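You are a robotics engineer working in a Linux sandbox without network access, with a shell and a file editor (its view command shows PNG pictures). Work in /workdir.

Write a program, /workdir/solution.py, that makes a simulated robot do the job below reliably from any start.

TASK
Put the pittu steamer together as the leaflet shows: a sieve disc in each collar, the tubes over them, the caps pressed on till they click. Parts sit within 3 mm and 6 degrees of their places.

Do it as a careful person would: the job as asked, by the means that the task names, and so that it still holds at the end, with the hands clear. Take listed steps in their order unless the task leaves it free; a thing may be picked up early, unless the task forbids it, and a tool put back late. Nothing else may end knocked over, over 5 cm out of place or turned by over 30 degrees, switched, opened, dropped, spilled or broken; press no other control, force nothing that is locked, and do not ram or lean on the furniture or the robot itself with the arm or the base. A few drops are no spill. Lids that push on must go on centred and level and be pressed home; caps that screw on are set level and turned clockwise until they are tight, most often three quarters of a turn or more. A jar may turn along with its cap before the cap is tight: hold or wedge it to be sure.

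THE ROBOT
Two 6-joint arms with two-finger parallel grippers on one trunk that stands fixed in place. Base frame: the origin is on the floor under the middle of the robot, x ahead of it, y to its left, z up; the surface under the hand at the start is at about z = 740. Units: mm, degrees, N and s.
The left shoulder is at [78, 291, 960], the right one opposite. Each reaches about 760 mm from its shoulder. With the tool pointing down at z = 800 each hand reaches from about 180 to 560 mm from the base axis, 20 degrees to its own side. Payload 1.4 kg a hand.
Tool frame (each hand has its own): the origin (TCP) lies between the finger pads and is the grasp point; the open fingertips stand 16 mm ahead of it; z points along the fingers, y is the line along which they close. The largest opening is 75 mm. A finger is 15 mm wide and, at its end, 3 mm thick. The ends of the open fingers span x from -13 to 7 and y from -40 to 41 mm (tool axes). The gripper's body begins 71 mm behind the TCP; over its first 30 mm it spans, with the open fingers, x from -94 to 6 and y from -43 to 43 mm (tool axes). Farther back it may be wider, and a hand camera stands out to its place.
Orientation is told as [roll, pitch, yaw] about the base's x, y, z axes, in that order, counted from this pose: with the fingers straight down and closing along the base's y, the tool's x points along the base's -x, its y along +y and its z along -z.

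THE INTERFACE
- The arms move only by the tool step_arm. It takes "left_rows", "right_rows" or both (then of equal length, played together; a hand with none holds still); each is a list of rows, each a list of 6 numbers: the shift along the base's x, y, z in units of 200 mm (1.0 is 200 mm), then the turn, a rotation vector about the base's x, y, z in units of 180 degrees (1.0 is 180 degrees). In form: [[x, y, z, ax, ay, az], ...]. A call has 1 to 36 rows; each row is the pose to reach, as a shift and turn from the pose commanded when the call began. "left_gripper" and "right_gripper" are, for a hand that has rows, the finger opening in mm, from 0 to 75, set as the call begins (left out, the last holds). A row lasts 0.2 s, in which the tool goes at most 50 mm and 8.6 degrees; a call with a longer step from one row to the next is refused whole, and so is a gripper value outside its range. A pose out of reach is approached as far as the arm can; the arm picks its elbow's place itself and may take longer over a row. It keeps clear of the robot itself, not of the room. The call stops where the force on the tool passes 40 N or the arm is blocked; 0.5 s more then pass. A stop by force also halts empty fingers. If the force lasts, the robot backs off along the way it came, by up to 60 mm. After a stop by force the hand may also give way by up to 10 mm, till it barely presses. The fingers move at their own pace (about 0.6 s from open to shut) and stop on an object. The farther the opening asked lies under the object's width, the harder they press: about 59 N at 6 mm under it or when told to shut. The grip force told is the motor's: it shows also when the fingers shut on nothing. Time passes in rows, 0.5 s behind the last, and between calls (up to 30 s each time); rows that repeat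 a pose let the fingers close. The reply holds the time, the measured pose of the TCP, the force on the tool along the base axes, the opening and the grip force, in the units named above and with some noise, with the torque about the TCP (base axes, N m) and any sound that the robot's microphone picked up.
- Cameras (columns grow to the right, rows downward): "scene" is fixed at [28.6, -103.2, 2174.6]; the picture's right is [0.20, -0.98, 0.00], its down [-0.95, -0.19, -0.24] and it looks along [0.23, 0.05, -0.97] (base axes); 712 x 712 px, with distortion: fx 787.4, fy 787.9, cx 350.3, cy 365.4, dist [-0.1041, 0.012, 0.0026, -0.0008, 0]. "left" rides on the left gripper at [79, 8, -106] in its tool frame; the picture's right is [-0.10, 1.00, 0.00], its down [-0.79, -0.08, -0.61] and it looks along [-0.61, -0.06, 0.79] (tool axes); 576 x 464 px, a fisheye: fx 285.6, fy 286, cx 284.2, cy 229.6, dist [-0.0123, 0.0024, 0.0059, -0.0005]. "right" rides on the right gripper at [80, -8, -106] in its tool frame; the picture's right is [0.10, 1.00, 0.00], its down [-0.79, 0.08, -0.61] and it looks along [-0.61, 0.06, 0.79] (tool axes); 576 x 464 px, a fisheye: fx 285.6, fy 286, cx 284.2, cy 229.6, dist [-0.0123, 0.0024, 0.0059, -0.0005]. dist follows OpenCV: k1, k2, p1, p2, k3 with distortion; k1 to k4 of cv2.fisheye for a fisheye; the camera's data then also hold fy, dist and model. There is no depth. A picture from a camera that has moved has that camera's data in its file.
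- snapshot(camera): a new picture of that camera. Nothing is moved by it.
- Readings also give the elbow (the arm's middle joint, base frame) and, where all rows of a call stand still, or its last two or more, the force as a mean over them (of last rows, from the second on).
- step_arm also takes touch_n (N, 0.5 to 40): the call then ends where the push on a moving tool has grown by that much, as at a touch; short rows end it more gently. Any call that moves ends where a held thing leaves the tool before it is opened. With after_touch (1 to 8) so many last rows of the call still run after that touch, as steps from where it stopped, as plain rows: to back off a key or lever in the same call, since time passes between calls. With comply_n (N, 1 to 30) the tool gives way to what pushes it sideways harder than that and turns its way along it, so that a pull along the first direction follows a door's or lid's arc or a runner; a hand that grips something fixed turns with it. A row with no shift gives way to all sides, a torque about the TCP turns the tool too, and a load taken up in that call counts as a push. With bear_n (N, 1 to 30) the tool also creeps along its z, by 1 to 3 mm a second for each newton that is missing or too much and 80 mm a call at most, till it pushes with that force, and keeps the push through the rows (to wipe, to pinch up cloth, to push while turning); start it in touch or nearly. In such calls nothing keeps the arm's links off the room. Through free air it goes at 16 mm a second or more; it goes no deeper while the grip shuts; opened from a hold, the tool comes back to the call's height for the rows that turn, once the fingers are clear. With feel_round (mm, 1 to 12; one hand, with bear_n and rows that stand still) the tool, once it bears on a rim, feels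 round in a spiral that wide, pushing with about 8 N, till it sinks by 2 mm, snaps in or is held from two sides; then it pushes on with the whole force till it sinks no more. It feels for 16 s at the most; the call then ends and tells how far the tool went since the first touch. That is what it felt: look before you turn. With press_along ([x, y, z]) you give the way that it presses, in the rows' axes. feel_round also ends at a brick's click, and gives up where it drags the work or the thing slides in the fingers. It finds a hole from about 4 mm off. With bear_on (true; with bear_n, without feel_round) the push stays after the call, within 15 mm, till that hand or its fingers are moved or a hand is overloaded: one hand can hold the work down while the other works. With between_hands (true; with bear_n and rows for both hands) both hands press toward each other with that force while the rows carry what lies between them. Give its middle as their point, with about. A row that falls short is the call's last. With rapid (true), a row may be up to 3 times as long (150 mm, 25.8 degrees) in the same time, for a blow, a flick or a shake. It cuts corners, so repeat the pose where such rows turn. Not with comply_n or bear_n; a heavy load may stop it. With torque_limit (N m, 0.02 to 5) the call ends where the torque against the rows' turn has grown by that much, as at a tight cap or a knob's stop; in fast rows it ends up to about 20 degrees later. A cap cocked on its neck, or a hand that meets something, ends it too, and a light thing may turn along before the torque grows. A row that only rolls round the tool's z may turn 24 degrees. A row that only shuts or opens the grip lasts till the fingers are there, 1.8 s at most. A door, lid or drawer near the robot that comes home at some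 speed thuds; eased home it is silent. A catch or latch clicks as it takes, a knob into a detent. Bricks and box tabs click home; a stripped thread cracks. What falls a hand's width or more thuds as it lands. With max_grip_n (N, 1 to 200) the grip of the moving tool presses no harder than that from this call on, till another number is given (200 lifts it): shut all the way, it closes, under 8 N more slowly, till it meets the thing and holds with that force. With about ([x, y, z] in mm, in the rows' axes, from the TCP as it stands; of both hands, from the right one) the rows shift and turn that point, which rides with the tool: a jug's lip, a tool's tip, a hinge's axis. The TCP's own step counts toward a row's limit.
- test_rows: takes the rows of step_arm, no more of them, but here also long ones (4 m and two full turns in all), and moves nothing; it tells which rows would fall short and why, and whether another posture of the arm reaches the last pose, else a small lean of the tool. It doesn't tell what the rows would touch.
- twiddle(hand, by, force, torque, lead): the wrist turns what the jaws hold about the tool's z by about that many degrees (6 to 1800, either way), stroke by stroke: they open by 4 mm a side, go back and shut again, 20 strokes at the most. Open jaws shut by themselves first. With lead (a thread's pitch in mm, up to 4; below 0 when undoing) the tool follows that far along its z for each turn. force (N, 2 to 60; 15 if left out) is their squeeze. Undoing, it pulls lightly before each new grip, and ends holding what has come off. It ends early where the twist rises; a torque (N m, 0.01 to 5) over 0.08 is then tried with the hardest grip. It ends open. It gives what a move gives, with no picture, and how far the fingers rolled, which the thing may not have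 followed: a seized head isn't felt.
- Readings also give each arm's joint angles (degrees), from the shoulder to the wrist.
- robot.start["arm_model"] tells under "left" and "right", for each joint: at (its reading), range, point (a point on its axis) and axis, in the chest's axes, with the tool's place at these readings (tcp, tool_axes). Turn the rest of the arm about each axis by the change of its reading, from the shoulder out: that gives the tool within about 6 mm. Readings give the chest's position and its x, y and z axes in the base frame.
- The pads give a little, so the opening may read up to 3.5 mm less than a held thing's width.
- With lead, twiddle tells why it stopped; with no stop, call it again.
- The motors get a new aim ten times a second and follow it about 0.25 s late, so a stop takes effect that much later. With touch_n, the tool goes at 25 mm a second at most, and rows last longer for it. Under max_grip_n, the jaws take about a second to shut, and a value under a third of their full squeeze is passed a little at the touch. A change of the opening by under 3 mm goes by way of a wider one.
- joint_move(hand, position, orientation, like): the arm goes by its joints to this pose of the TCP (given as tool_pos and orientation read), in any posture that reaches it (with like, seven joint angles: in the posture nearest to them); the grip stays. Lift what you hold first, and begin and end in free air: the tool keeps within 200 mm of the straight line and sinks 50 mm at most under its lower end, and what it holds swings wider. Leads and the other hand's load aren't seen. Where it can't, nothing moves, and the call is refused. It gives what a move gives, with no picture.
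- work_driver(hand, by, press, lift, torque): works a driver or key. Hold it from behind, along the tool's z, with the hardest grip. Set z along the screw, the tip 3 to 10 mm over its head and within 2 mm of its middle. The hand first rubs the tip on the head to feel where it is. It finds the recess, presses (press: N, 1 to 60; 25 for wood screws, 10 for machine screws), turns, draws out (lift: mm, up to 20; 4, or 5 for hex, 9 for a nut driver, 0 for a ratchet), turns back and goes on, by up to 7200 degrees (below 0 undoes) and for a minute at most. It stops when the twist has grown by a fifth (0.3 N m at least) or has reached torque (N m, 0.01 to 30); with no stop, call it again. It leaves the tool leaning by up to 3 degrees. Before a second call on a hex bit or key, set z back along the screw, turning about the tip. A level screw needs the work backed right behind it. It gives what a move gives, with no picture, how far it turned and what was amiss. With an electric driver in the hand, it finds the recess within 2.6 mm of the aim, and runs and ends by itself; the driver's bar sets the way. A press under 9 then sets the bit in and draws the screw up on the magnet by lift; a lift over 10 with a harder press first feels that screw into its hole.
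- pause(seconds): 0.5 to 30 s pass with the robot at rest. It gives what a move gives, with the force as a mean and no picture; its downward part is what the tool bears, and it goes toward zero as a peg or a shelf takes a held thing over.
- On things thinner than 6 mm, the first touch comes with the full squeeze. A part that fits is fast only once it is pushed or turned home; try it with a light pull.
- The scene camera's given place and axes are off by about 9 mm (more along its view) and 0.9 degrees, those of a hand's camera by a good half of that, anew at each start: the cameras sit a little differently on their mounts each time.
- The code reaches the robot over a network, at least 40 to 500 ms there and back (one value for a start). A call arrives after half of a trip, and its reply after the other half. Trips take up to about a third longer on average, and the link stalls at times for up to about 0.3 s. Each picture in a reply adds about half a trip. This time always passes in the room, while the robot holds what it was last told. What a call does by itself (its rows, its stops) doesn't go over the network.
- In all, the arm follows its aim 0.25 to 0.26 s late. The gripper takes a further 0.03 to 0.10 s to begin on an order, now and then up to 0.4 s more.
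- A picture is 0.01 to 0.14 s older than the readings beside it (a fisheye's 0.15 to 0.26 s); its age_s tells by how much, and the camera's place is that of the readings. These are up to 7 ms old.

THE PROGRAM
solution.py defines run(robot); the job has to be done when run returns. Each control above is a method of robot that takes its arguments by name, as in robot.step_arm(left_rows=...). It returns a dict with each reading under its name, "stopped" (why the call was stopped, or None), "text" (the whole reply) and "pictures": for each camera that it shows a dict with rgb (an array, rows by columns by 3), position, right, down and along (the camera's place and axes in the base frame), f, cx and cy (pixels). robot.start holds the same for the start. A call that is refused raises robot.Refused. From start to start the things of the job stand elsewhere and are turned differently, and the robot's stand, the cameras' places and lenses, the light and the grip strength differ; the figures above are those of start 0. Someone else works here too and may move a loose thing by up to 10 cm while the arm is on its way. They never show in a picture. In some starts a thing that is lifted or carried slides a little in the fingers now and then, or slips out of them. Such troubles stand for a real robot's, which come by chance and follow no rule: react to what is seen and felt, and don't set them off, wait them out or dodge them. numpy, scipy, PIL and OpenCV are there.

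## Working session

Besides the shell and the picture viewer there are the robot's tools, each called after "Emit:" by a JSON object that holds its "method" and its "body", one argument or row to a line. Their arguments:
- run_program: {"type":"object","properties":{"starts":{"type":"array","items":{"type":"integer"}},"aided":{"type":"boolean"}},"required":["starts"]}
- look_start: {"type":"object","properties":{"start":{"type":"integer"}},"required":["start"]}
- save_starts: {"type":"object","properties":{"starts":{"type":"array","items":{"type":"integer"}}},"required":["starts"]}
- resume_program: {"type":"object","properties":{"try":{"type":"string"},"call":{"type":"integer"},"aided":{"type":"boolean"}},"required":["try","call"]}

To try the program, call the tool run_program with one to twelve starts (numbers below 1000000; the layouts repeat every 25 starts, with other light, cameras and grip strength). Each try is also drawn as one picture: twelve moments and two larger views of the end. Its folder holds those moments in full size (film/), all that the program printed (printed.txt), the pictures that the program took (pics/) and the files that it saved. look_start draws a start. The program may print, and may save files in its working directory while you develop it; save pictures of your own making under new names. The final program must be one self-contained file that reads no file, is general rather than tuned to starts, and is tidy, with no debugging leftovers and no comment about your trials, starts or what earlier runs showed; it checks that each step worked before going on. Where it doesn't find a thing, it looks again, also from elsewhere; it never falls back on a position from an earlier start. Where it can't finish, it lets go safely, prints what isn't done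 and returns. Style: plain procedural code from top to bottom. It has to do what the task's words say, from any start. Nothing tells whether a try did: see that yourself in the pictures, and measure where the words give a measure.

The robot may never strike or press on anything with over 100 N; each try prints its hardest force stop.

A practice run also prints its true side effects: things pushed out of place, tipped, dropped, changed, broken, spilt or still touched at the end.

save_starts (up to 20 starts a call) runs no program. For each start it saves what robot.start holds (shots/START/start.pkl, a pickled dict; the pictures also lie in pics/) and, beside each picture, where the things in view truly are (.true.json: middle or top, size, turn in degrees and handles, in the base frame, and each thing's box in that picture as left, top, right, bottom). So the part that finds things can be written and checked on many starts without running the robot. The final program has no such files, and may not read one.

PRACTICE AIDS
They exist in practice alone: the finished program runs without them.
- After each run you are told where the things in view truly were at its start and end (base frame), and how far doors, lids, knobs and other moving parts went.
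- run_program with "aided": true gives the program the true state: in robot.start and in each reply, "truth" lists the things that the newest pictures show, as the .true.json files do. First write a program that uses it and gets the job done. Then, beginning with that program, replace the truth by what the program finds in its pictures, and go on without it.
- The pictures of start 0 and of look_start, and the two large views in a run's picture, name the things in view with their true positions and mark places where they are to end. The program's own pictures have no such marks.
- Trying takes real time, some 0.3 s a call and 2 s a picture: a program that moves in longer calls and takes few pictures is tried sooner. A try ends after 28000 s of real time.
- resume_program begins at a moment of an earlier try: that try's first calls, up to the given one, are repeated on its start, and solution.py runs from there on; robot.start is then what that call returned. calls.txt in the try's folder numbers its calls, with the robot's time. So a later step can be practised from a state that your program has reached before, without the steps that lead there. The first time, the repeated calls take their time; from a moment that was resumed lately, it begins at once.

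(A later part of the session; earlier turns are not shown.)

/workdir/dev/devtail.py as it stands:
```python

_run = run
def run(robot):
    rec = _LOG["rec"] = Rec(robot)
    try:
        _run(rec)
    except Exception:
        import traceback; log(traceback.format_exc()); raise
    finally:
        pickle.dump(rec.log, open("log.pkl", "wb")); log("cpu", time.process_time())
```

```bash
cd /workdir && ls && wc -l src/*.py dev/*.py && cat build.sh && cat src/1_geometry.py
```

```text
__pycache__
build.sh
dev
pics
runs
shots
solution.py
src
start0
tools
view
   320 src/1_geometry.py
   390 src/2_vision.py
    50 src/3_job.py
   108 src/4_motion.py
   172 src/5_planner.py
   120 src/6_survey.py
    88 src/7_handling.py
    48 dev/base0.py
    15 dev/cam0.py
    45 dev/devhead.py
    10 dev/devtail.py
    26 dev/e1.py
    36 dev/e2.py
    20 dev/e3.py
    26 dev/e4.py
    55 dev/fing.py
    14 dev/lib.py
    29 dev/t1.py
    19 dev/t10.py
    16 dev/t11.py
     7 dev/t12.py
     5 dev/t13.py
    18 dev/t14.py
    25 dev/t2.py
     6 dev/t3.py
    62 dev/t4.py
    47 dev/t5.py
     8 dev/t6.py
    11 dev/t7.py
    21 dev/t8.py
    12 dev/t9.py
    15 dev/u1.py
    18 dev/u2.py
    17 dev/u3.py
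     8 dev/u3b.py
    12 dev/u4.py
    28 dev/vis0.py
   104 dev/vis1.py
    31 dev/x1.py
    55 dev/x2.py
    23 dev/x3.py
  2140 total
#!/bin/bash
# build.sh dev [experiment] | final
cd /workdir
if [ "$1" = final ]; then cat src/[0-9]_*.py | grep -v '#dev$' > solution.py
else { echo 'import os; os.environ["OMP_NUM_THREADS"]=os.environ["OPENBLAS_NUM_THREADS"]="1"'; cat src/1_*.py dev/devhead.py src/[2-9]_*.py $2 dev/devtail.py; } > solution.py; fi
python -m py_compile solution.py && wc -l solution.py
"""Puts the pittu steamer together: the lid on the pot, a disc in each collar, the tubes, then the caps.

Lengths are in mm and angles in degrees. A pose is a 4 x 4 matrix. A step is six numbers: a shift, and a turn
about the pose's own origin. One Kalman filter holds the errors of both arms, of the cameras and of all parts.
"""
import cv2
import numpy as np
from scipy import ndimage
from scipy.sparse.csgraph import dijkstra
from scipy.spatial.transform import Rotation

inv = np.linalg.inv
norm = np.linalg.norm

TABLE = 740.0
UP = np.array([0.0, 0.0, 1.0])
SIDE = {"left": 1, "right": -1}
DOWN = np.diag([-1.0, 1.0, -1.0, 1.0])


# ---------------------------------------------------------------- poses

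def shift(x, y, z):
    pose = np.eye(4)
    pose[:3, 3] = x, y, z
    return pose


def turn(axis, degrees):
    """A turn about x, y or z (0, 1, 2); for an array of angles, an array of turns."""
    angle = np.radians(degrees)
    pose = np.tile(np.eye(4), np.shape(angle) + (1, 1))
    i, j = (axis + 1) % 3, (axis + 2) % 3
    pose[..., i, i] = pose[..., j, j] = np.cos(angle)
    pose[..., j, i] = np.sin(angle)
    pose[..., i, j] = -np.sin(angle)
    return pose


def carry(pose, points):
    return np.asarray(points, float) @ np.swapaxes(pose[..., :3, :3], -1, -2) + (
        pose[..., None, :3, 3] if pose.ndim > 2 else pose[:3, 3])


def nudge(pose, step):
    moved = shift(*(pose[:3, 3] + step[:3]))
    moved[:3, :3] = Rotation.from_rotvec(step[3:], degrees=True).as_matrix() @ pose[:3, :3]
    return moved


def step_between(start, end):
    swing = Rotation.from_matrix(end[:3, :3] @ start[:3, :3].T).as_rotvec(degrees=True)
    return np.r_[end[:3, 3] - start[:3, 3], swing]


def lever(origin, point):
    """Turns a step about origin into the same step about point."""
    matrix = np.eye(6)
    matrix[:3, 3:] = np.radians(np.cross(np.eye(3), point - origin).T)
    return matrix


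def in_axes(pose):
    """Turns a step in the pose's axes into a step in the outer axes."""
    return np.kron(np.eye(2), pose[:3, :3])


def tilt_of(pose):
    return np.degrees(np.arccos(np.clip(pose[2, 2], -1, 1)))


def disc_grid(radius, spacing):
    line = np.arange(-radius, radius + 0.01, spacing)
    points = np.stack(np.meshgrid(line, line), -1).reshape(-1, 2)
    return points[norm(points, axis=1) <= radius]


# ---------------------------------------------------------------- the arms' geometry

UPPER_ARM = 264.0
FOREARM = np.hypot(245.0, 60.0)
FOREARM_BEND = np.degrees(np.arctan2(60.0, 245.0))
WRIST_TO_TOOL = np.array([44.0, 0.0, 166.3])
JOINT_LOW = np.array([-100.0, -80.0, 22.0, -84.0, 10.0, -110.0])
JOINT_HIGH = np.array([100.0, 112.0, 150.0, 84.0, 170.0, 110.0])
GRIPPER_WEIGHT = 7.0
GRIPPER_MIDDLE = np.array([-35.0, 0.0, -100.0])
FLEX = np.array([0.0, 0.0, 0.0, 0.8, 0.8, 0.0])
BACKLASH = np.array([0.18, 0.09, 0.03, 0.05, 0.15, 0.08])
JOINTS, BASE, STRAY, MOUNT = slice(0, 6), slice(6, 12), slice(12, 18), slice(18, 24)


def links(hand, base, joints):
    """The frames of the six joints and of the tool, for one posture or an array of them."""
    side, q = SIDE[hand], np.moveaxis(joints, -1, 0)
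    frames = [base @ turn(2, -side * q[0])]
    frames.append(frames[-1] @ shift(20, 0, 0) @ turn(1, q[1]))
    frames.append(frames[-1] @ shift(0, 0, UPPER_ARM) @ turn(1, q[2] - 90))
    frames.append(frames[-1] @ shift(245, 0, 60) @ turn(1, q[3] - 90))
    frames.append(frames[-1] @ shift(0, 0, -74) @ turn(0, side * (q[4] - 90)))
    frames.append(frames[-1] @ turn(2, side * q[5]))
    return frames + [frames[-1] @ DOWN @ shift(*WRIST_TO_TOOL)]


def solve_joints(hand, base, pose):
    """The joint angles for a tool pose, or None where it is out of reach."""
    side, local = SIDE[hand], inv(base) @ pose
    wrist = carry(local, -WRIST_TO_TOOL)
    bearing = np.degrees(np.arctan2(wrist[1], wrist[0]))
    axes = turn(2, -bearing) @ local @ DOWN
    pitch = np.arctan2(axes[0, 2], axes[2, 2])
    out, up = np.hypot(wrist[0], wrist[1]) - 20 + 74 * np.sin(pitch), wrist[2] + 74 * np.cos(pitch)
    span = np.hypot(out, up)
    if not 60 < span < UPPER_ARM + FOREARM:
        return None
    shoulder = np.arctan2(out, up) - np.arccos((span**2 + UPPER_ARM**2 - FOREARM**2) / (2 * span * UPPER_ARM))
    elbow = np.arccos((span**2 - UPPER_ARM**2 - FOREARM**2) / (2 * UPPER_ARM * FOREARM))
    shoulder, elbow = np.degrees(shoulder), np.degrees(elbow) + FOREARM_BEND
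    return np.array([-side * bearing, shoulder, elbow, np.degrees(pitch) + 180 - shoulder - elbow,
                     90 - side * np.degrees(np.arcsin(axes[1, 2])),
                     side * np.degrees(np.arctan2(axes[1, 0], axes[1, 1]))])


def jacobian(hand, frames, point):
    """The step about point that one degree of each joint makes."""
    side = SIDE[hand]
    axes = np.array([sign * frame[:3, axis] for frame, axis, sign
                     in zip(frames, (2, 1, 1, 1, 0, 2), (-side, 1, 1, 1, side, side))])
    origins = np.array([frame[:3, 3] for frame in frames[:6]])
    return np.r_[np.radians(np.cross(axes, point - origins).T), axes.T]


def torques(hand, frames, point, weight):
    """The joint torques (N m) of a weight (N) that hangs at point."""
    return -weight * np.degrees(jacobian(hand, frames, point)[2]) / 1000


def nominal_base(hand):
    return shift(60, 300 * SIDE[hand], 960)


def true_base(arm):
    return nudge(nominal_base(arm["hand"]), arm["error"][BASE])


def load_torques(arm, joints):
    if arm["held"] is None:
        return np.zeros(6)
    frames = links(arm["hand"], nominal_base(arm["hand"]), joints)
    shape = SHAPES[arm["held"]["kind"]]
    middle = carry(frames[-1] @ arm["held"]["pose"], UP * shape["height"] / 2)
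    return torques(arm["hand"], frames, middle, shape["weight"])


def joint_error(arm, joints):
    """How far the links stand from the motors' readings, backlash apart."""
    frames = links(arm["hand"], nominal_base(arm["hand"]), joints)
    own = torques(arm["hand"], frames, carry(frames[-1], GRIPPER_MIDDLE), GRIPPER_WEIGHT)
    return arm["error"][JOINTS] + FLEX * (own + load_torques(arm, joints))


def true_joints(arm):
    return arm["read"] + joint_error(arm, arm["read"]) + arm["play"]


def tool_pose(arm, joints=None):
    frames = links(arm["hand"], true_base(arm), true_joints(arm) if joints is None else joints)
    return nudge(frames[-1], arm["error"][STRAY])


def joints_for(arm, pose):
    """The true joint angles that put the tool at pose, or None where they are out of range."""
    joints = solve_joints(arm["hand"], true_base(arm), nudge(pose, -arm["error"][STRAY]))
    if joints is None:
        return None
    motors = joints - arm["error"][JOINTS]
    return joints if (motors > JOINT_LOW).all() and (motors < JOINT_HIGH).all() else None


def aim(point, yaw, lean):
    """The tool pose at point with level jaws, its fingers leaning from straight down toward yaw."""
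    return shift(*point) @ turn(2, yaw) @ turn(1, -lean) @ DOWN


def bearing_of(hand, point):
    return np.degrees(np.arctan2(point[1] - 300 * SIDE[hand], point[0] - 60))


FINGER_CORNERS = np.array([(7.1, 2.8, 14.5), (7.0, 7.2, -10.6), (7.1, 20.2, -42.0), (7.0, 25.0, -72.0),
                           (7.7, 0.0, 16.5), (-6.7, 0.0, 16.4), (-43.5, 0.5, -34.5), (-94.0, 0.0, -65.0),
                           (-6.7, 2.8, 16.0), (7.0, 0.0, -72.0), (-94.0, 12.0, -72.0)])
FINGER_EDGES = ((0, 1, 8), (1, 2, 16), (4, 5, 3), (5, 6, 16))


def along(start, end, count, radius):
    return np.c_[np.linspace(start, end, count), np.full(count, float(radius))]


def gripper_balls(opening, mount):
    """Balls (x, y, z, radius) in the tool's frame that cover the fingers, the gripper's body and its camera."""
    corners = FINGER_CORNERS + (0, opening / 2, 0)
    finger = np.vstack([along(corners[a], corners[b], count, 1) for a, b, count
                        in ((0, 1, 3), (1, 2, 3), (2, 3, 2), (4, 9, 6), (5, 6, 5), (6, 7, 4), (8, 10, 6))])
    body = [along((x, -30, -86), (x, 30, -86), 4, 16) for x in (-80, -56, -32, -8)]
    return np.vstack([finger, finger * (1, -1, 1, 1), *body, along((-44, 0, -115), (-44, 0, -166), 3, 36),
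                      along((-15, 0, -140), mount[:3, 3], 6, 8), [(*mount[:3, 3], 16)]])


def body_balls(arm, joints, opening):
    """The balls of the whole arm in the base frame, for an array of postures."""
    frames = links(arm["hand"], true_base(arm), joints)
    groups = ((frames[1], along((0, 0, 60), (0, 0, UPPER_ARM), 5, 45)),
              (frames[2], along((40, 0, 60), (245, 0, 60), 6, 42)),
              (frames[3], along((0, 0, -35), (0, 0, -74), 2, 42)),
              (frames[6], gripper_balls(opening, arm["mount"])))
    return (np.concatenate([carry(frame, balls[:, :3]) for frame, balls in groups], axis=1),
            np.concatenate([balls[:, 3] for _, balls in groups]))


# ---------------------------------------------------------------- the parts' shapes
# Each part stands on z = 0 of its own frame and is round about z.
# rings: (radius, z, look, points, half arc; below 0 for the far side). sides: (radius, z from, z to, look, points).
# wall: the (radius, z) line that blocks the view. tints: (radius, z, -1 for grey or +1 for redder than the wood).
# solids: (radius, z from, z to).

EDGE, DARK, RIDGE = 0, 1, 2
COLLARS = [carry(turn(2, 120.0 * i), (52.0, 0, 0)) for i in range(3)]
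SHAPES = {
    "pot": dict(rings=[(84.4, 81.6, RIDGE, 40, 180), (86.3, 82.0, EDGE, 48, 180)], sides=[(95.0, 36, 44, EDGE, 2)],
                wall=[(70, 0), (88, 20), (93, 40), (84, 74), (84, 80)], tints=[(82, 72, -1), (40, 2, -1)],
                solids=[(96, 0, 60), (88, 60, 82)], radius=96, height=82, weight=5.0),
    "lid": dict(rings=[(92.1, 9.0, EDGE, 56, 180)], sides=[], wall=[(0, 8), (90, 8)],
                tints=[(84, 9, -1), (12, 9, -1)], solids=[(92, 0, 10), (77, 10, 26)],
                radius=92, height=26, weight=3.0),
    "collar": dict(rings=[(23.0, 24.9, RIDGE, 18, 180), (5.4, 10.1, DARK, 8, 180), (15.5, 20.5, EDGE, 10, 180)],
                   sides=[(24.2, 14, 22, EDGE, 2)], wall=[(23, 10), (23, 24), (21, 20), (16.2, 20), (16.2, 10)],
                   tints=[]),
    "disc": dict(rings=[(20.8, 1.7, EDGE, 32, 180), (5.6, 21.0, EDGE, 8, 180)], sides=[(5.6, 10, 19, EDGE, 2)],
                 wall=[(19.5, 0), (19.5, 1.2), (4.6, 1.2), (4.6, 19.5), (0, 19.5)], tints=[(16, 1.7, -1)],
                 solids=[(21, 0, 2), (6, 2, 22)], radius=21, height=22, weight=0.2),
    "tube": dict(rings=[(27.4, 2.5, RIDGE, 32, 180), (25.3, 125.0, EDGE, 32, 180), (29.7, 30.1, EDGE, 8, 80)],
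                 sides=[(30.1, 34, 86, EDGE, 7), (26.4, 96, 122, EDGE, 4), (26.2, 8, 22, EDGE, 2)],
                 wall=[(25, 0), (25, 30), (29, 30), (29, 90), (25, 90), (25, 124)],
                 tints=[(30, 45, 1), (30, 75, 1)], solids=[(30, 0, 92), (27, 92, 125)],
                 radius=30, height=125, weight=1.5),
    "cap": dict(rings=[(28.8, 12.2, EDGE, 36, 180), (9.8, 27.9, DARK, 8, -70), (8.3, 15.6, DARK, 4, 70)],
                sides=[(9.6, 22, 28, DARK, 3), (28.7, 2, 10, EDGE, 2)],
                wall=[(27.5, 0), (27.5, 11.5), (5.5, 11.5), (5.5, 21), (8.5, 21), (8.5, 27), (0, 27)],
                tints=[(20, 12.3, -1)], solids=[(29.5, 0, 13), (10, 13, 31)], radius=30, height=31, weight=0.5),
}


def pieces(kind):
    own = [(SHAPES[kind], np.zeros(3))]
    return own + [(SHAPES["collar"], centre) for centre in COLLARS] if kind == "lid" else own


def part_pose(part):
    """The pose in the base frame; a held part's own pose is kept in the tool's frame."""
    return part["pose"] if part["arm"] is None else tool_pose(part["arm"]) @ part["pose"]


def hides(kind, points, eye):
    """Which points the part hides from eye, all in the part's frame."""
    way = eye - points
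    length = norm(way, axis=1)[:, None]
    way = way / length
    hidden = np.zeros(len(points), bool)
    for shape, centre in pieces(kind):
        wall, start = np.array(shape["wall"], float), points - centre
        (r0, z0), (r1, z1) = wall[:-1].T, wall[1:].T
        rise = np.where(z1 == z0, 0.01, z1 - z0)
        at, slope = r0 + (r1 - r0) / rise * (start[:, 2:] - z0), (r1 - r0) / rise * way[:, 2:]
        a = (way[:, :2] ** 2).sum(1)[:, None] - slope**2 + 1e-12
        b = (start[:, :2] * way[:, :2]).sum(1)[:, None] - at * slope
        square = b * b - a * ((start[:, :2] ** 2).sum(1)[:, None] - at**2)
        for sign in (1, -1):
            reach = (sign * np.sqrt(np.maximum(square, 0)) - b) / a
            share = (start[:, 2:] + reach * way[:, 2:] - z0) / rise
            hidden |= ((square > 0) & (reach > 2.0) & (reach < length) & (share >= 0) & (share <= 1)).any(1)
    return hidden


def circle(angles):
    return np.c_[np.cos(angles), np.sin(angles), np.zeros(len(angles))]


def outline(kind, eye):
    """The marks of a part that show from eye: rows of point, outward normal, look and tint, in its frame."""
    rows = []
    for shape, centre in pieces(kind):
        near = eye - centre
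        bearing, span = np.arctan2(near[1], near[0]), np.hypot(near[0], near[1])
        for radius, z, look, count, arc in shape["rings"]:
            out = circle(bearing + np.pi * (arc < 0) + np.radians(arc) * ((2 * np.arange(count) + 1) / count - 1))
            points = out * radius + UP * z
            normals = np.cross(np.cross(UP, out), near - points) * (1 if near[2] > z else -1)
            rows.append(np.c_[points + centre, normals / norm(normals, axis=1)[:, None], [(look, 0)] * count])
        for radius, low, high, look, count in shape["sides"]:
            if span > 1.2 * radius:
                out = circle(bearing + np.repeat([1, -1], count) * np.arccos(radius / span))
                heights = np.tile(np.linspace(low, high, count), 2)[:, None]
                rows.append(np.c_[out * radius + UP * heights + centre, out, [(look, 0)] * (2 * count)])
        for radius, z, tint in shape["tints"]:
            out = circle(bearing + np.arange(12) * np.pi / 6)
            rows.append(np.c_[out * radius + UP * z + centre, out, [(EDGE, tint)] * 12])
    rows = np.vstack(rows)
    return rows[~hides(kind, rows[:, :3], eye)]


def finger_outline(opening, eye):
    """The marks of the two fingers, in the tool's frame."""
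    rows = []
    for side in (1, -1):
        corners = (FINGER_CORNERS + (0, opening / 2, 0)) * (1, side, 1)
        for a, b, count in FINGER_EDGES:
            points = np.linspace(corners[a], corners[b], count + 2)[1:-1]
            normals = np.cross(corners[b] - corners[a], eye - points)
            rows.append(np.c_[points, normals / norm(normals, axis=1)[:, None], [(EDGE, 0)] * count])
    return np.vstack(rows)
```

```bash
cd /workdir && cat src/2_vision.py src/3_job.py
```

```text
# ---------------------------------------------------------------- pictures

def project(lens, points):
    """Pixels of points given in the camera's frame."""
    x, y, z, k = points[..., 0], points[..., 1], points[..., 2], lens["dist"]
    if lens["model"] == "fisheye":
        out = np.hypot(x, y) + 1e-6
        angle = np.arctan2(out, z)
        bent = np.minimum(angle * angle, 2.0)
        scale = angle * (1 + bent * (k[0] + bent * (k[1] + bent * (k[2] + bent * k[3])))) / out
        u, v = x * scale, y * scale
    else:
        a, b = x / z, y / z
        bent = np.minimum(a * a + b * b, 1.5)
        scale = 1 + bent * (k[0] + bent * (k[1] + bent * k[4]))
        u = a * scale + 2 * k[2] * a * b + k[3] * (bent + 2 * a * a)
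        v = b * scale + k[2] * (bent + 2 * b * b) + 2 * k[3] * a * b
    return np.stack([lens["f"] * u + lens["cx"], lens["fy"] * v + lens["cy"]], -1)


def pixels(shot, points):
    return project(shot["lens"], carry(inv(shot["pose"]), points))


def sample(image, where, method=cv2.INTER_LINEAR):
    """The image's values at an array of pixels; zero outside it."""
    flat = where.reshape(-1, 2).astype(np.float32)
    padded = np.vstack([flat, np.zeros((-len(flat) % 256, 2), np.float32)]).reshape(-1, 256, 2)
    if not len(flat):
        return np.zeros(where.shape[:-1] + image.shape[2:])
    values = cv2.remap(image, padded, None, method).reshape((-1,) + image.shape[2:])
    return values[:len(flat)].reshape(where.shape[:-1] + image.shape[2:])


def read_camera(picture):
    pose = shift(*picture["position"])
    pose[:3, :3] = Rotation.from_matrix(np.array([picture[key] for key in ("right", "down", "along")]).T).as_matrix()
    return pose


def camera_pose(job, camera):
    if camera == "scene":
        return nudge(job["scene"]["pose"], job["scene"]["error"])
    arm = job["arms"][camera]
    return tool_pose(arm) @ nudge(arm["mount"], arm["error"][MOUNT])


def open_view(job, shot):
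    """1 where the picture shows the room, 0 where the robot itself or the lens's rim is in the way."""
    lens, mask = shot["lens"], np.ones(shot["colour"].shape[:2], np.uint8)
    for hand, arm in job["arms"].items():
        if hand == shot["camera"]:
            to_camera = inv(nudge(arm["mount"], arm["error"][MOUNT]))
            mask &= cv2.circle(np.zeros_like(mask), (int(lens["cx"]), int(lens["cy"])), 300, 1, -1)
            body = [(x, y, z) for x in (-94, 7) for y in (-43, 43) for z in (-70, -101)]
            body += [(-10, y, -150) for y in (-35, 35)]
            fingers = [(FINGER_CORNERS + (0, arm["opening"] / 2, 0)) * (1, side, 1) for side in (1, -1)]
            for corners in fingers + [body]:
                spots = project(lens, carry(to_camera, corners))
                cv2.fillConvexPoly(mask, cv2.convexHull(spots.astype(np.int32)), 0)
        else:
            centres, radii = body_balls(arm, true_joints(arm)[None], arm["opening"])
            sizes = (radii + 8) * lens["f"] / norm(centres[0] - shot["pose"][:3, 3], axis=1)
            for (u, v), size in zip(pixels(shot, centres[0]), sizes):
                cv2.circle(mask, (int(u), int(v)), int(size), 0, -1)
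    return cv2.erode(mask, np.ones((7, 7), np.uint8), borderValue=0).astype(np.float32)


def prepare(job, camera, picture, fingers_too=False):
    """A picture with what the fits need: colour, edge directions, and redness beside the table's wood."""
    red, green, blue = np.moveaxis(picture["rgb"].astype(np.float32), -1, 0)
    light = (red + green + blue) / 3
    colour = cv2.GaussianBlur(np.dstack([light, 1.2 * (red - blue), 0.6 * (red - 2 * green + blue)]), (0, 0), 0.6)
    redness = np.log(cv2.GaussianBlur(red + 4, (0, 0), 0.9) / cv2.GaussianBlur(blue + 4, (0, 0), 0.9))
    lens = {key: picture[key] for key in ("f", "fy", "cx", "cy", "model")}
    lens["dist"] = [float(k) for k in picture["dist"]]
    shot = dict(camera=camera, lens=lens, colour=colour, pose=camera_pose(job, camera))
    shot["mask"] = open_view(job, shot)
    if camera not in job["wood"]:
        spots = pixels(shot, np.c_[disc_grid(300, 12) * (0.6, 1.5) + (480, 0), np.full(len(disc_grid(300, 12)), TABLE)])
        spots = spots[sample(shot["mask"], spots) > 0.99]
        reds = sample(redness, spots)
        wooden = reds > np.percentile(reds, 80) - 0.15
        job["wood"][camera] = np.median(sample(light, spots)[wooden]), np.median(reds[wooden])
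    shot["colour"] /= job["wood"][camera][0]
    across, down = cv2.Sobel(colour, -1, 1, 0) / 8, cv2.Sobel(colour, -1, 0, 1) / 8
    xx, yy, xy = (across * across).sum(2), (down * down).sum(2), (across * down).sum(2)
    tensor = cv2.GaussianBlur(np.dstack([xx - yy, 2 * xy, xx + yy]), (0, 0), 0.9)
    tint = np.clip((redness - job["wood"][camera][1]) / 0.25, -1, 1)
    shot["cues"] = np.dstack([tensor[..., :2] / (tensor[..., 2:] + 0.03**2), tint])
    if not fingers_too:
        shot["cues"] *= shot["mask"][..., None]
    return shot


def marks_of(shot, kind, pose, blockers=()):
    """A part's marks in the base frame, without those that the picture cannot show, and the share that is left."""
    eye = shot["pose"][:3, 3]
    marks = outline(kind, carry(inv(pose), eye))
    marks[:, :3], marks[:, 3:6] = carry(pose, marks[:, :3]), marks[:, 3:6] @ pose[:3, :3].T
    free = sample(shot["mask"], pixels(shot, marks[:, :3])) > 0.99
    for other, other_pose in blockers:
        if free.any():
            back = inv(other_pose)
            free[free] = ~hides(other, carry(back, marks[free, :3]), carry(back, eye))
    return marks[free], free.mean() if len(free) else 0.0


def match(shot, marks, points, cues):
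    """How well the edges and the tints agree with the picture, for each trial place of the marks' points."""
    normals = pixels(shot, marks[:, :3] + marks[:, 3:6]) - pixels(shot, marks[:, :3])
    double = 2 * np.arctan2(normals[:, 1], normals[:, 0])
    values, edge = sample(cues, pixels(shot, points.astype(np.float32))), marks[:, 7] == 0
    edges = (values[:, edge, 0] * np.cos(double[edge]) + values[:, edge, 1] * np.sin(double[edge])).sum(1)
    tints = (values[:, ~edge, 2] * marks[~edge, 7]).sum(1) + 0.5
    return edges / max(edge.sum(), 12) * np.clip(0.45 + 0.7 * tints / ((~edge).sum() + 1), 0.1, 1)


def find_edges(shot, marks, window):
    """Pixels from each mark to its edge, pixels per mm there, and how distinct the edge is."""
    spots = pixels(shot, marks[:, :3])
    normals = pixels(shot, marks[:, :3] + marks[:, 3:6] * 0.1) - spots
    scale = norm(normals, axis=1)
    normals /= scale[:, None]
    offsets = np.arange(-window - 1.5, window + 1.51, 0.5)
    lines = spots[:, None] + normals[:, None] * offsets[:, None]
    beside = normals[:, None, ::-1] * (1, -1)
    profile = sum(sample(shot["colour"], lines + beside * k, cv2.INTER_CUBIC) for k in (-1, 0, 1)) / 3
    slope, light = profile[:, 4:-2] - profile[:, 2:-4], profile[..., 0]
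    inner, outer = light[:, 3:-3] - light[:, :-6], light[:, 3:-3] - light[:, 6:]
    ridge = np.minimum(inner, outer) / 2 + (inner + outer) / 4
    response = np.choose(marks[:, 6:7].astype(int), [norm(slope, axis=2), slope[..., 0], ridge])
    before, here, after, offsets = response[:, :-2], response[:, 1:-1], response[:, 2:], offsets[4:-4]
    peaks = np.where((here >= before) & (here >= after), np.maximum(here, 0), 0)
    best = np.arange(len(marks)), (np.sqrt(peaks) * (1 - 0.6 * (offsets / window) ** 2)).argmax(1)
    bend = np.minimum(before[best] - 2 * here[best] + after[best], -1e-6)
    found = offsets[best[1]] + 0.5 * np.clip(0.5 * (before[best] - after[best]) / bend, -0.5, 0.5)
    return found, scale * 10, peaks[best] ** 2 / (peaks[best] ** 2 + 0.06**2)


def shift_per_step(marks, origin):
    """How far each mark moves along its normal for a step about origin."""
    return np.c_[marks[:, 3:6], np.radians(np.cross(marks[:, :3] - origin, marks[:, 3:6]))]


def fit_pose(shot, marks_at, pose, spread, random):
    """Fits an outline to the picture, near pose as far as the covariance spread allows.

    Returns the step from pose, the information that the picture gives on it, and the quality of the fit.
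    """
    step, values, vectors = np.zeros(6), *np.linalg.eigh(spread)
    root = vectors * np.sqrt(np.maximum(values, 0))
    marks = marks_at(pose)
    if len(marks) < 14:
        return step, np.zeros((6, 6)), 0.0
    per_mm = shot["lens"]["f"] / norm(marks[:, :3].mean(0) - shot["pose"][:3, 3])
    doubt = per_mm * norm(shift_per_step(marks, pose[:3, 3]) @ root, axis=1).max()
    width = 1.6
    while doubt * width > 1.5 and len(marks) >= 14:
        reach = doubt * width
        steps = step + np.vstack([np.zeros(6), random.normal(size=(int(min(150 + 4 * reach**2, 3000)), 6)) @ root.T * width])
        few, here = marks[::1 + len(marks) // 70], nudge(pose, step)[:3, 3]
        swings = Rotation.from_rotvec(steps[:, 3:] - step[3:], degrees=True).as_matrix()
        points = (few[:, :3] - here) @ swings.transpose(0, 2, 1) + (pose[:3, 3] + steps[:, :3])[:, None]
        cues = cv2.GaussianBlur(shot["cues"], (0, 0), min(reach / 10, 2.5)) if reach > 8 else shot["cues"]
        step = steps[match(shot, few, points, cues).argmax()]
        marks = marks_at(nudge(pose, step))
        width *= 0.3
    for window in (5, 4, 3, 2, 2) if doubt > 2 else (3, 2, 2):
        moved = nudge(pose, step)
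        marks = marks_at(moved)
        edges = marks[marks[:, 7] == 0]
        if len(edges) < 12:
            return step, np.zeros((6, 6)), 0.0
        found, scale, distinct = find_edges(shot, edges, window)
        noise = window / 3
        weights = distinct / (1 + (found / noise) ** 2) / noise**2
        rows = shift_per_step(edges, moved[:3, 3]) * scale[:, None]
        info = rows.T @ (rows * weights[:, None])
        step = spread @ np.linalg.solve(np.eye(6) + info @ spread, rows.T @ (weights * found) + info @ step)
    marks = marks_at(nudge(pose, step))
    return step, info, match(shot, marks, marks[None, :, :3], shot["cues"])[0]


# ---------------------------------------------------------------- the filter

ARM_SPREAD = np.r_[0.7, 0.4, 0.4, 2.3, 1.8, 2.0, 3, 2.5, 2, 0.2, 0.3, 0.1, [0.5] * 3, [0.1] * 3, 4.5, 3.5, 6, [0.3] * 3]
ARM_MEAN = np.r_[0, 0.1, 0.4, 0.3, 0, 0, 1, 0, -2, 0, -0.9, 0, [0] * 6, 0, 0, 2, 0, 0, 0]
GOOD_FIT = 0.3


def states(owner):
    return slice(owner["slot"], owner["slot"] + owner["size"])


def forget(job, part, spread):
    """Cuts a part's ties to the other estimates and gives it this spread."""
    job["spread"][states(part), :] = job["spread"][:, states(part)] = 0
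    job["spread"][states(part), states(part)] = np.diag(np.square(spread))


def arm_effect(job, arm, point):
    """The step about point by which the tool is off, for each state of the filter."""
    base = true_base(arm)
    frames = links(arm["hand"], base, true_joints(arm))
    effect = np.zeros((6, len(job["spread"])))
    effect[:, arm["slot"]:arm["slot"] + 18] = np.c_[jacobian(arm["hand"], frames, point),
                                                    lever(base[:3, 3], point), lever(frames[-1][:3, 3], point)]
    return effect


def camera_effect(job, camera, point):
    swing = lever(camera_pose(job, camera)[:3, 3], point)
    if camera == "scene":
        effect = np.zeros((6, len(job["spread"])))
        effect[:, states(job["scene"])] = swing
        return effect
    arm = job["arms"][camera]
    effect = arm_effect(job, arm, point)
    effect[:, arm["slot"] + 18:arm["slot"] + 24] = swing @ in_axes(tool_pose(arm))
    return effect


def part_effect(job, part):
    if part["arm"] is None:
        effect = np.zeros((6, len(job["spread"])))
        effect[:, states(part)] = np.eye(6)
        return effect
    effect = arm_effect(job, part["arm"], part_pose(part)[:3, 3])
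    effect[:, states(part)] = in_axes(tool_pose(part["arm"]))
    return effect


def measurement_noise(shot, origin, step, info):
    """The covariance of a fit, with room for the errors that its marks share."""
    sight = origin - shot["pose"][:3, 3]
    noise = 3 * inv(info + np.eye(6) * 1e-5) + np.diag([0.2, 0.2, 0.2, 0.12, 0.12, 0.12]) ** 2
    noise[:3, :3] += np.outer(sight, sight) * 0.004**2
    noise[:3, :3] += np.eye(3) * ((0.15 * norm(sight) / shot["lens"]["f"]) ** 2 + (0.03 * norm(step[:3])) ** 2)
    return noise


def correct(job, effect, step, noise):
    """The Kalman update for a measured step, of which effect tells how it follows from the states."""
    gain = job["spread"] @ effect.T @ inv(effect @ job["spread"] @ effect.T + noise)
    change = gain @ step
    job["spread"] -= gain @ effect @ job["spread"]
    job["spread"] = (job["spread"] + job["spread"].T) / 2
    for owner in (*job["arms"].values(), job["scene"]):
        owner["error"] = owner["error"] + change[states(owner)]
    for part in job["parts"]:
        if part["pose"] is not None:
            part["pose"] = nudge(part["pose"], change[states(part)])


def unbiased(step, info, spread):
    """Takes the pull of the prior back out of a fitted step."""
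    return step + inv(info + np.eye(6) * 1e-5) @ np.linalg.solve(spread + np.eye(6) * 1e-9, step)


def fit_mount(job, shot):
    """Finds how a hand's camera sits on its mount from the fingers that it shows."""
    arm = job["arms"][shot["camera"]]
    tool = tool_pose(arm)
    eye = carry(inv(tool), shot["pose"][:3, 3])

    def marks_at(pose):
        marks = finger_outline(arm["opening"], eye)
        return np.c_[carry(pose, marks[:, :3]), marks[:, 3:6] @ pose[:3, :3].T, marks[:, 6:]]

    effect = arm_effect(job, arm, tool[:3, 3]) - camera_effect(job, arm["hand"], tool[:3, 3])
    spread = effect @ job["spread"] @ effect.T
    step, info, quality = fit_pose(shot, marks_at, tool, spread, job["random"])
    if quality > GOOD_FIT:
        correct(job, effect, unbiased(step, info, spread), 2 * inv(info + np.eye(6) * 1e-5) + np.eye(6) * 0.1**2)
    return quality > GOOD_FIT


def blockers_of(job, part):
    return [(other["kind"], part_pose(other)) for other in job["parts"] if other is not part and other["pose"] is not None]


def track(job, shot, part, slack=(0, 0, 0, 0, 0, 0)):
    """Fits a part near its estimate, or as far from it as slack allows, and learns from that.

    Returns True where it is found, False where it is not there, None where the picture cannot tell.
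    """
    shot["pose"] = camera_pose(job, shot["camera"])
    pose = part_pose(part)
    origin, size = pose[:3, 3], SHAPES[part["kind"]]["radius"]
    blockers = [(kind, other) for kind, other in blockers_of(job, part)
                if may_hide(shot["pose"][:3, 3], pose, part["kind"], other, kind)]
    marks, share = marks_of(shot, part["kind"], pose, blockers)
    if share < 0.25 or len(marks) < 18 or size * shot["lens"]["f"] / norm(origin - shot["pose"][:3, 3]) < 7:
        return None
    effect = part_effect(job, part) - camera_effect(job, shot["camera"], origin)
    expected = effect @ job["spread"] @ effect.T + np.eye(6) * 1e-4
    own = effect[:, states(part)]
    spread = expected + own @ np.diag(np.square(slack)) @ own.T
    step, info, quality = fit_pose(shot, lambda at: marks_of(shot, part["kind"], at, blockers)[0], pose,
                                   spread + np.diag([0.4, 0.4, 0.4, 0.1, 0.1, 0.1]) ** 2, job["random"])
    part["quality"] = quality
    if quality < GOOD_FIT:
        return False if share > 0.6 else None
    noise = measurement_noise(shot, origin, step, info)
    step = unbiased(step, info, spread + np.diag([0.4, 0.4, 0.4, 0.1, 0.1, 0.1]) ** 2)
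    surprise = step @ np.linalg.solve(expected + noise, step)
    part["surprise"] = surprise
    if surprise > 25:
        job["spread"][states(part), states(part)] += np.diag(np.square(slack))
        surprise = step @ np.linalg.solve(spread + noise, step)
    correct(job, effect, step, noise * max(1.0, surprise / 12))
    return True


def may_hide(eye, pose, kind, other_pose, other_kind):
    """Whether the other part is near enough to the line of sight to hide some of this one."""
    (middle, reach), (other, other_reach) = [
        (carry(at, UP * SHAPES[name]["height"] / 2), np.hypot(SHAPES[name]["radius"], SHAPES[name]["height"] / 2))
        for at, name in ((pose, kind), (other_pose, other_kind))]
    share = np.clip((other - eye) @ (middle - eye) / norm(middle - eye) ** 2, 0, 1)
    return norm(eye + share * (middle - eye) - other) < reach + other_reach


# ---------------------------------------------------------------- finding things on the table

CELL = 4.0
TILE = 16
AREA_CORNER = np.array([190.0, -670.0])
AREA_CELLS = (11 * TILE, 20 * TILE)


def cell_places():
    return np.moveaxis(np.indices(AREA_CELLS), 0, -1) * CELL + AREA_CORNER


def score_map(shot, kind, blockers):
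    """For each cell of the table, how well the part would match there and how much the picture counts."""
    places, scores, counts = cell_places(), np.zeros(AREA_CELLS), np.zeros(AREA_CELLS)
    eye = shot["pose"][:3, 3]
    for i in range(0, AREA_CELLS[0], TILE):
        for j in range(0, AREA_CELLS[1], TILE):
            tile = np.s_[i:i + TILE, j:j + TILE]
            feet = np.c_[places[tile].reshape(-1, 2), np.full(TILE * TILE, TABLE)]
            middle = feet.mean(0)
            size = SHAPES[kind]["radius"] * shot["lens"]["f"] / norm(middle - eye)
            if size < 7 or not sample(shot["mask"], pixels(shot, feet[::5] + UP * SHAPES[kind]["height"] / 2)).any():
                continue
            marks = outline(kind, eye - middle)
            if kind == "lid":
                marks = marks[(norm(marks[:, :2], axis=1) > 80) | (marks[:, 7] != 0)]
            marks = marks[::1 + len(marks) // 60]
            points = feet[:, None] + marks[:, :3]
            few = points[:, ::6].reshape(-1, 3)
            free = sample(shot["mask"], pixels(shot, few)) > 0.99
            for other, pose in blockers:
                if may_hide(eye, shift(*middle), "pot", pose, other):
                    free &= ~hides(other, carry(inv(pose), few), carry(inv(pose), eye))
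            share = free.reshape(len(feet), -1).mean(1)
            marks[:, :3] += middle
            scores[tile] = (match(shot, marks, points, shot["cues"]) / np.maximum(share, 0.6)).reshape(TILE, TILE)
            counts[tile] = (np.clip(2 * share - 0.6, 0, 1) * min(size / 14, 1)).reshape(TILE, TILE)
    return scores, counts


def best_cells(scores, count, apart):
    """The count highest peaks of a map, as (place, score)."""
    places, scores, peaks = cell_places(), scores.copy(), []
    for _ in range(count):
        cell = np.unravel_index(scores.argmax(), scores.shape)
        peaks.append((places[cell], scores[cell]))
        scores[norm(places - places[cell], axis=2) < apart] = -1
    return peaks


def standing(shots, kind, place):
    """The pose of a part that stands at place, the lid turned as it matches best, and its score."""
    best = None, -1.0
    for yaw in range(0, 120, 6) if kind == "lid" else (0,):
        pose, total, weight = shift(*place, TABLE) @ turn(2, float(yaw)), 0.0, 0.01
        for shot in shots:
            marks, share = marks_of(shot, kind, pose)
            if len(marks) >= 14:
                trials = marks[:, :3] + np.c_[disc_grid(4, 2), np.zeros(13)][:, None]
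                total, weight = total + share * match(shot, marks, trials, shot["cues"]).max(), weight + share
        if total / weight > best[1]:
            best = pose, total / weight
    return best


# ---------------------------------------------------------------- the state of the job

def read_pose(reply, hand):
    pose = shift(*reply[hand + "_tool_pos"])
    pose[:3, :3] = Rotation.from_euler("xyz", reply[hand + "_orientation"], degrees=True).as_matrix()
    return pose @ DOWN


def note(job, reply):
    """Takes over the readings of a reply."""
    for hand, arm in job["arms"].items():
        read = solve_joints(hand, nominal_base(hand), read_pose(reply, hand))
        listed = np.delete(reply[hand + "_joint angles"], 2)
        read = listed if read is None or abs(read - listed).max() > 0.5 else read
        moved = np.where(abs(read - arm["read"]) > 0.06, read - arm["read"], 0)
        arm["play"] = np.clip(arm["play"] - moved, -BACKLASH, BACKLASH)
        arm["read"], arm["opening"] = read, float(reply[hand + "_gripper_width"])
        arm["force"] = np.array(reply[hand + "_ft_force"], float)
        kept = np.exp(-(norm(moved) + 0.3) / 25)
        stray = np.arange(arm["slot"], arm["slot"] + 24)[STRAY]
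        weight = 0 if arm["held"] is None else SHAPES[arm["held"]["kind"]]["weight"]
        arm["error"][STRAY] *= kept
        job["spread"][stray, :] *= kept
        job["spread"][:, stray] *= kept
        job["spread"][stray, stray] += (1 - kept**2) * (ARM_SPREAD[STRAY] * (1.3 + weight / 2)) ** 2
    return reply


def begin(robot):
    """The job's state at the start: nothing found yet, nothing calibrated."""
    start = robot.start
    kinds = ["pot", "lid"] + ["disc"] * 3 + ["tube"] * 3 + ["cap"] * 3
    job = dict(robot=robot, random=np.random.default_rng(1), wood={}, arms={}, room=None, floor=None,
               scene=dict(slot=48, size=6, error=np.zeros(6), pose=read_camera(start["pictures"]["scene"])),
               parts=[dict(kind=kind, slot=54 + 6 * i, size=6, pose=None, arm=None, seat=None)
                      for i, kind in enumerate(kinds)],
               spread=np.diag(np.r_[ARM_SPREAD, ARM_SPREAD, 8, 8, 12, 0.8, 0.8, 0.8, np.zeros(6 * len(kinds))] ** 2))
    for i, hand in enumerate(SIDE):
        read = np.delete(start[hand + "_joint angles"], 2)
        job["arms"][hand] = dict(hand=hand, slot=24 * i, size=24, error=ARM_MEAN.copy(), read=read, held=None,
                                 play=np.zeros(6), command=read, friction=FRICTION.copy(), droop=DROOP.copy(),
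                                 mount=inv(read_pose(start, hand)) @ read_camera(start["pictures"][hand]))
        wrist_pitch, base_x = 24 * i + 3, 24 * i + 6
        tie = np.eye(len(job["spread"]))
        tie[base_x, wrist_pitch] = 4.2
        job["spread"] = tie @ job["spread"] @ tie.T
    note(job, start)
    return job
```

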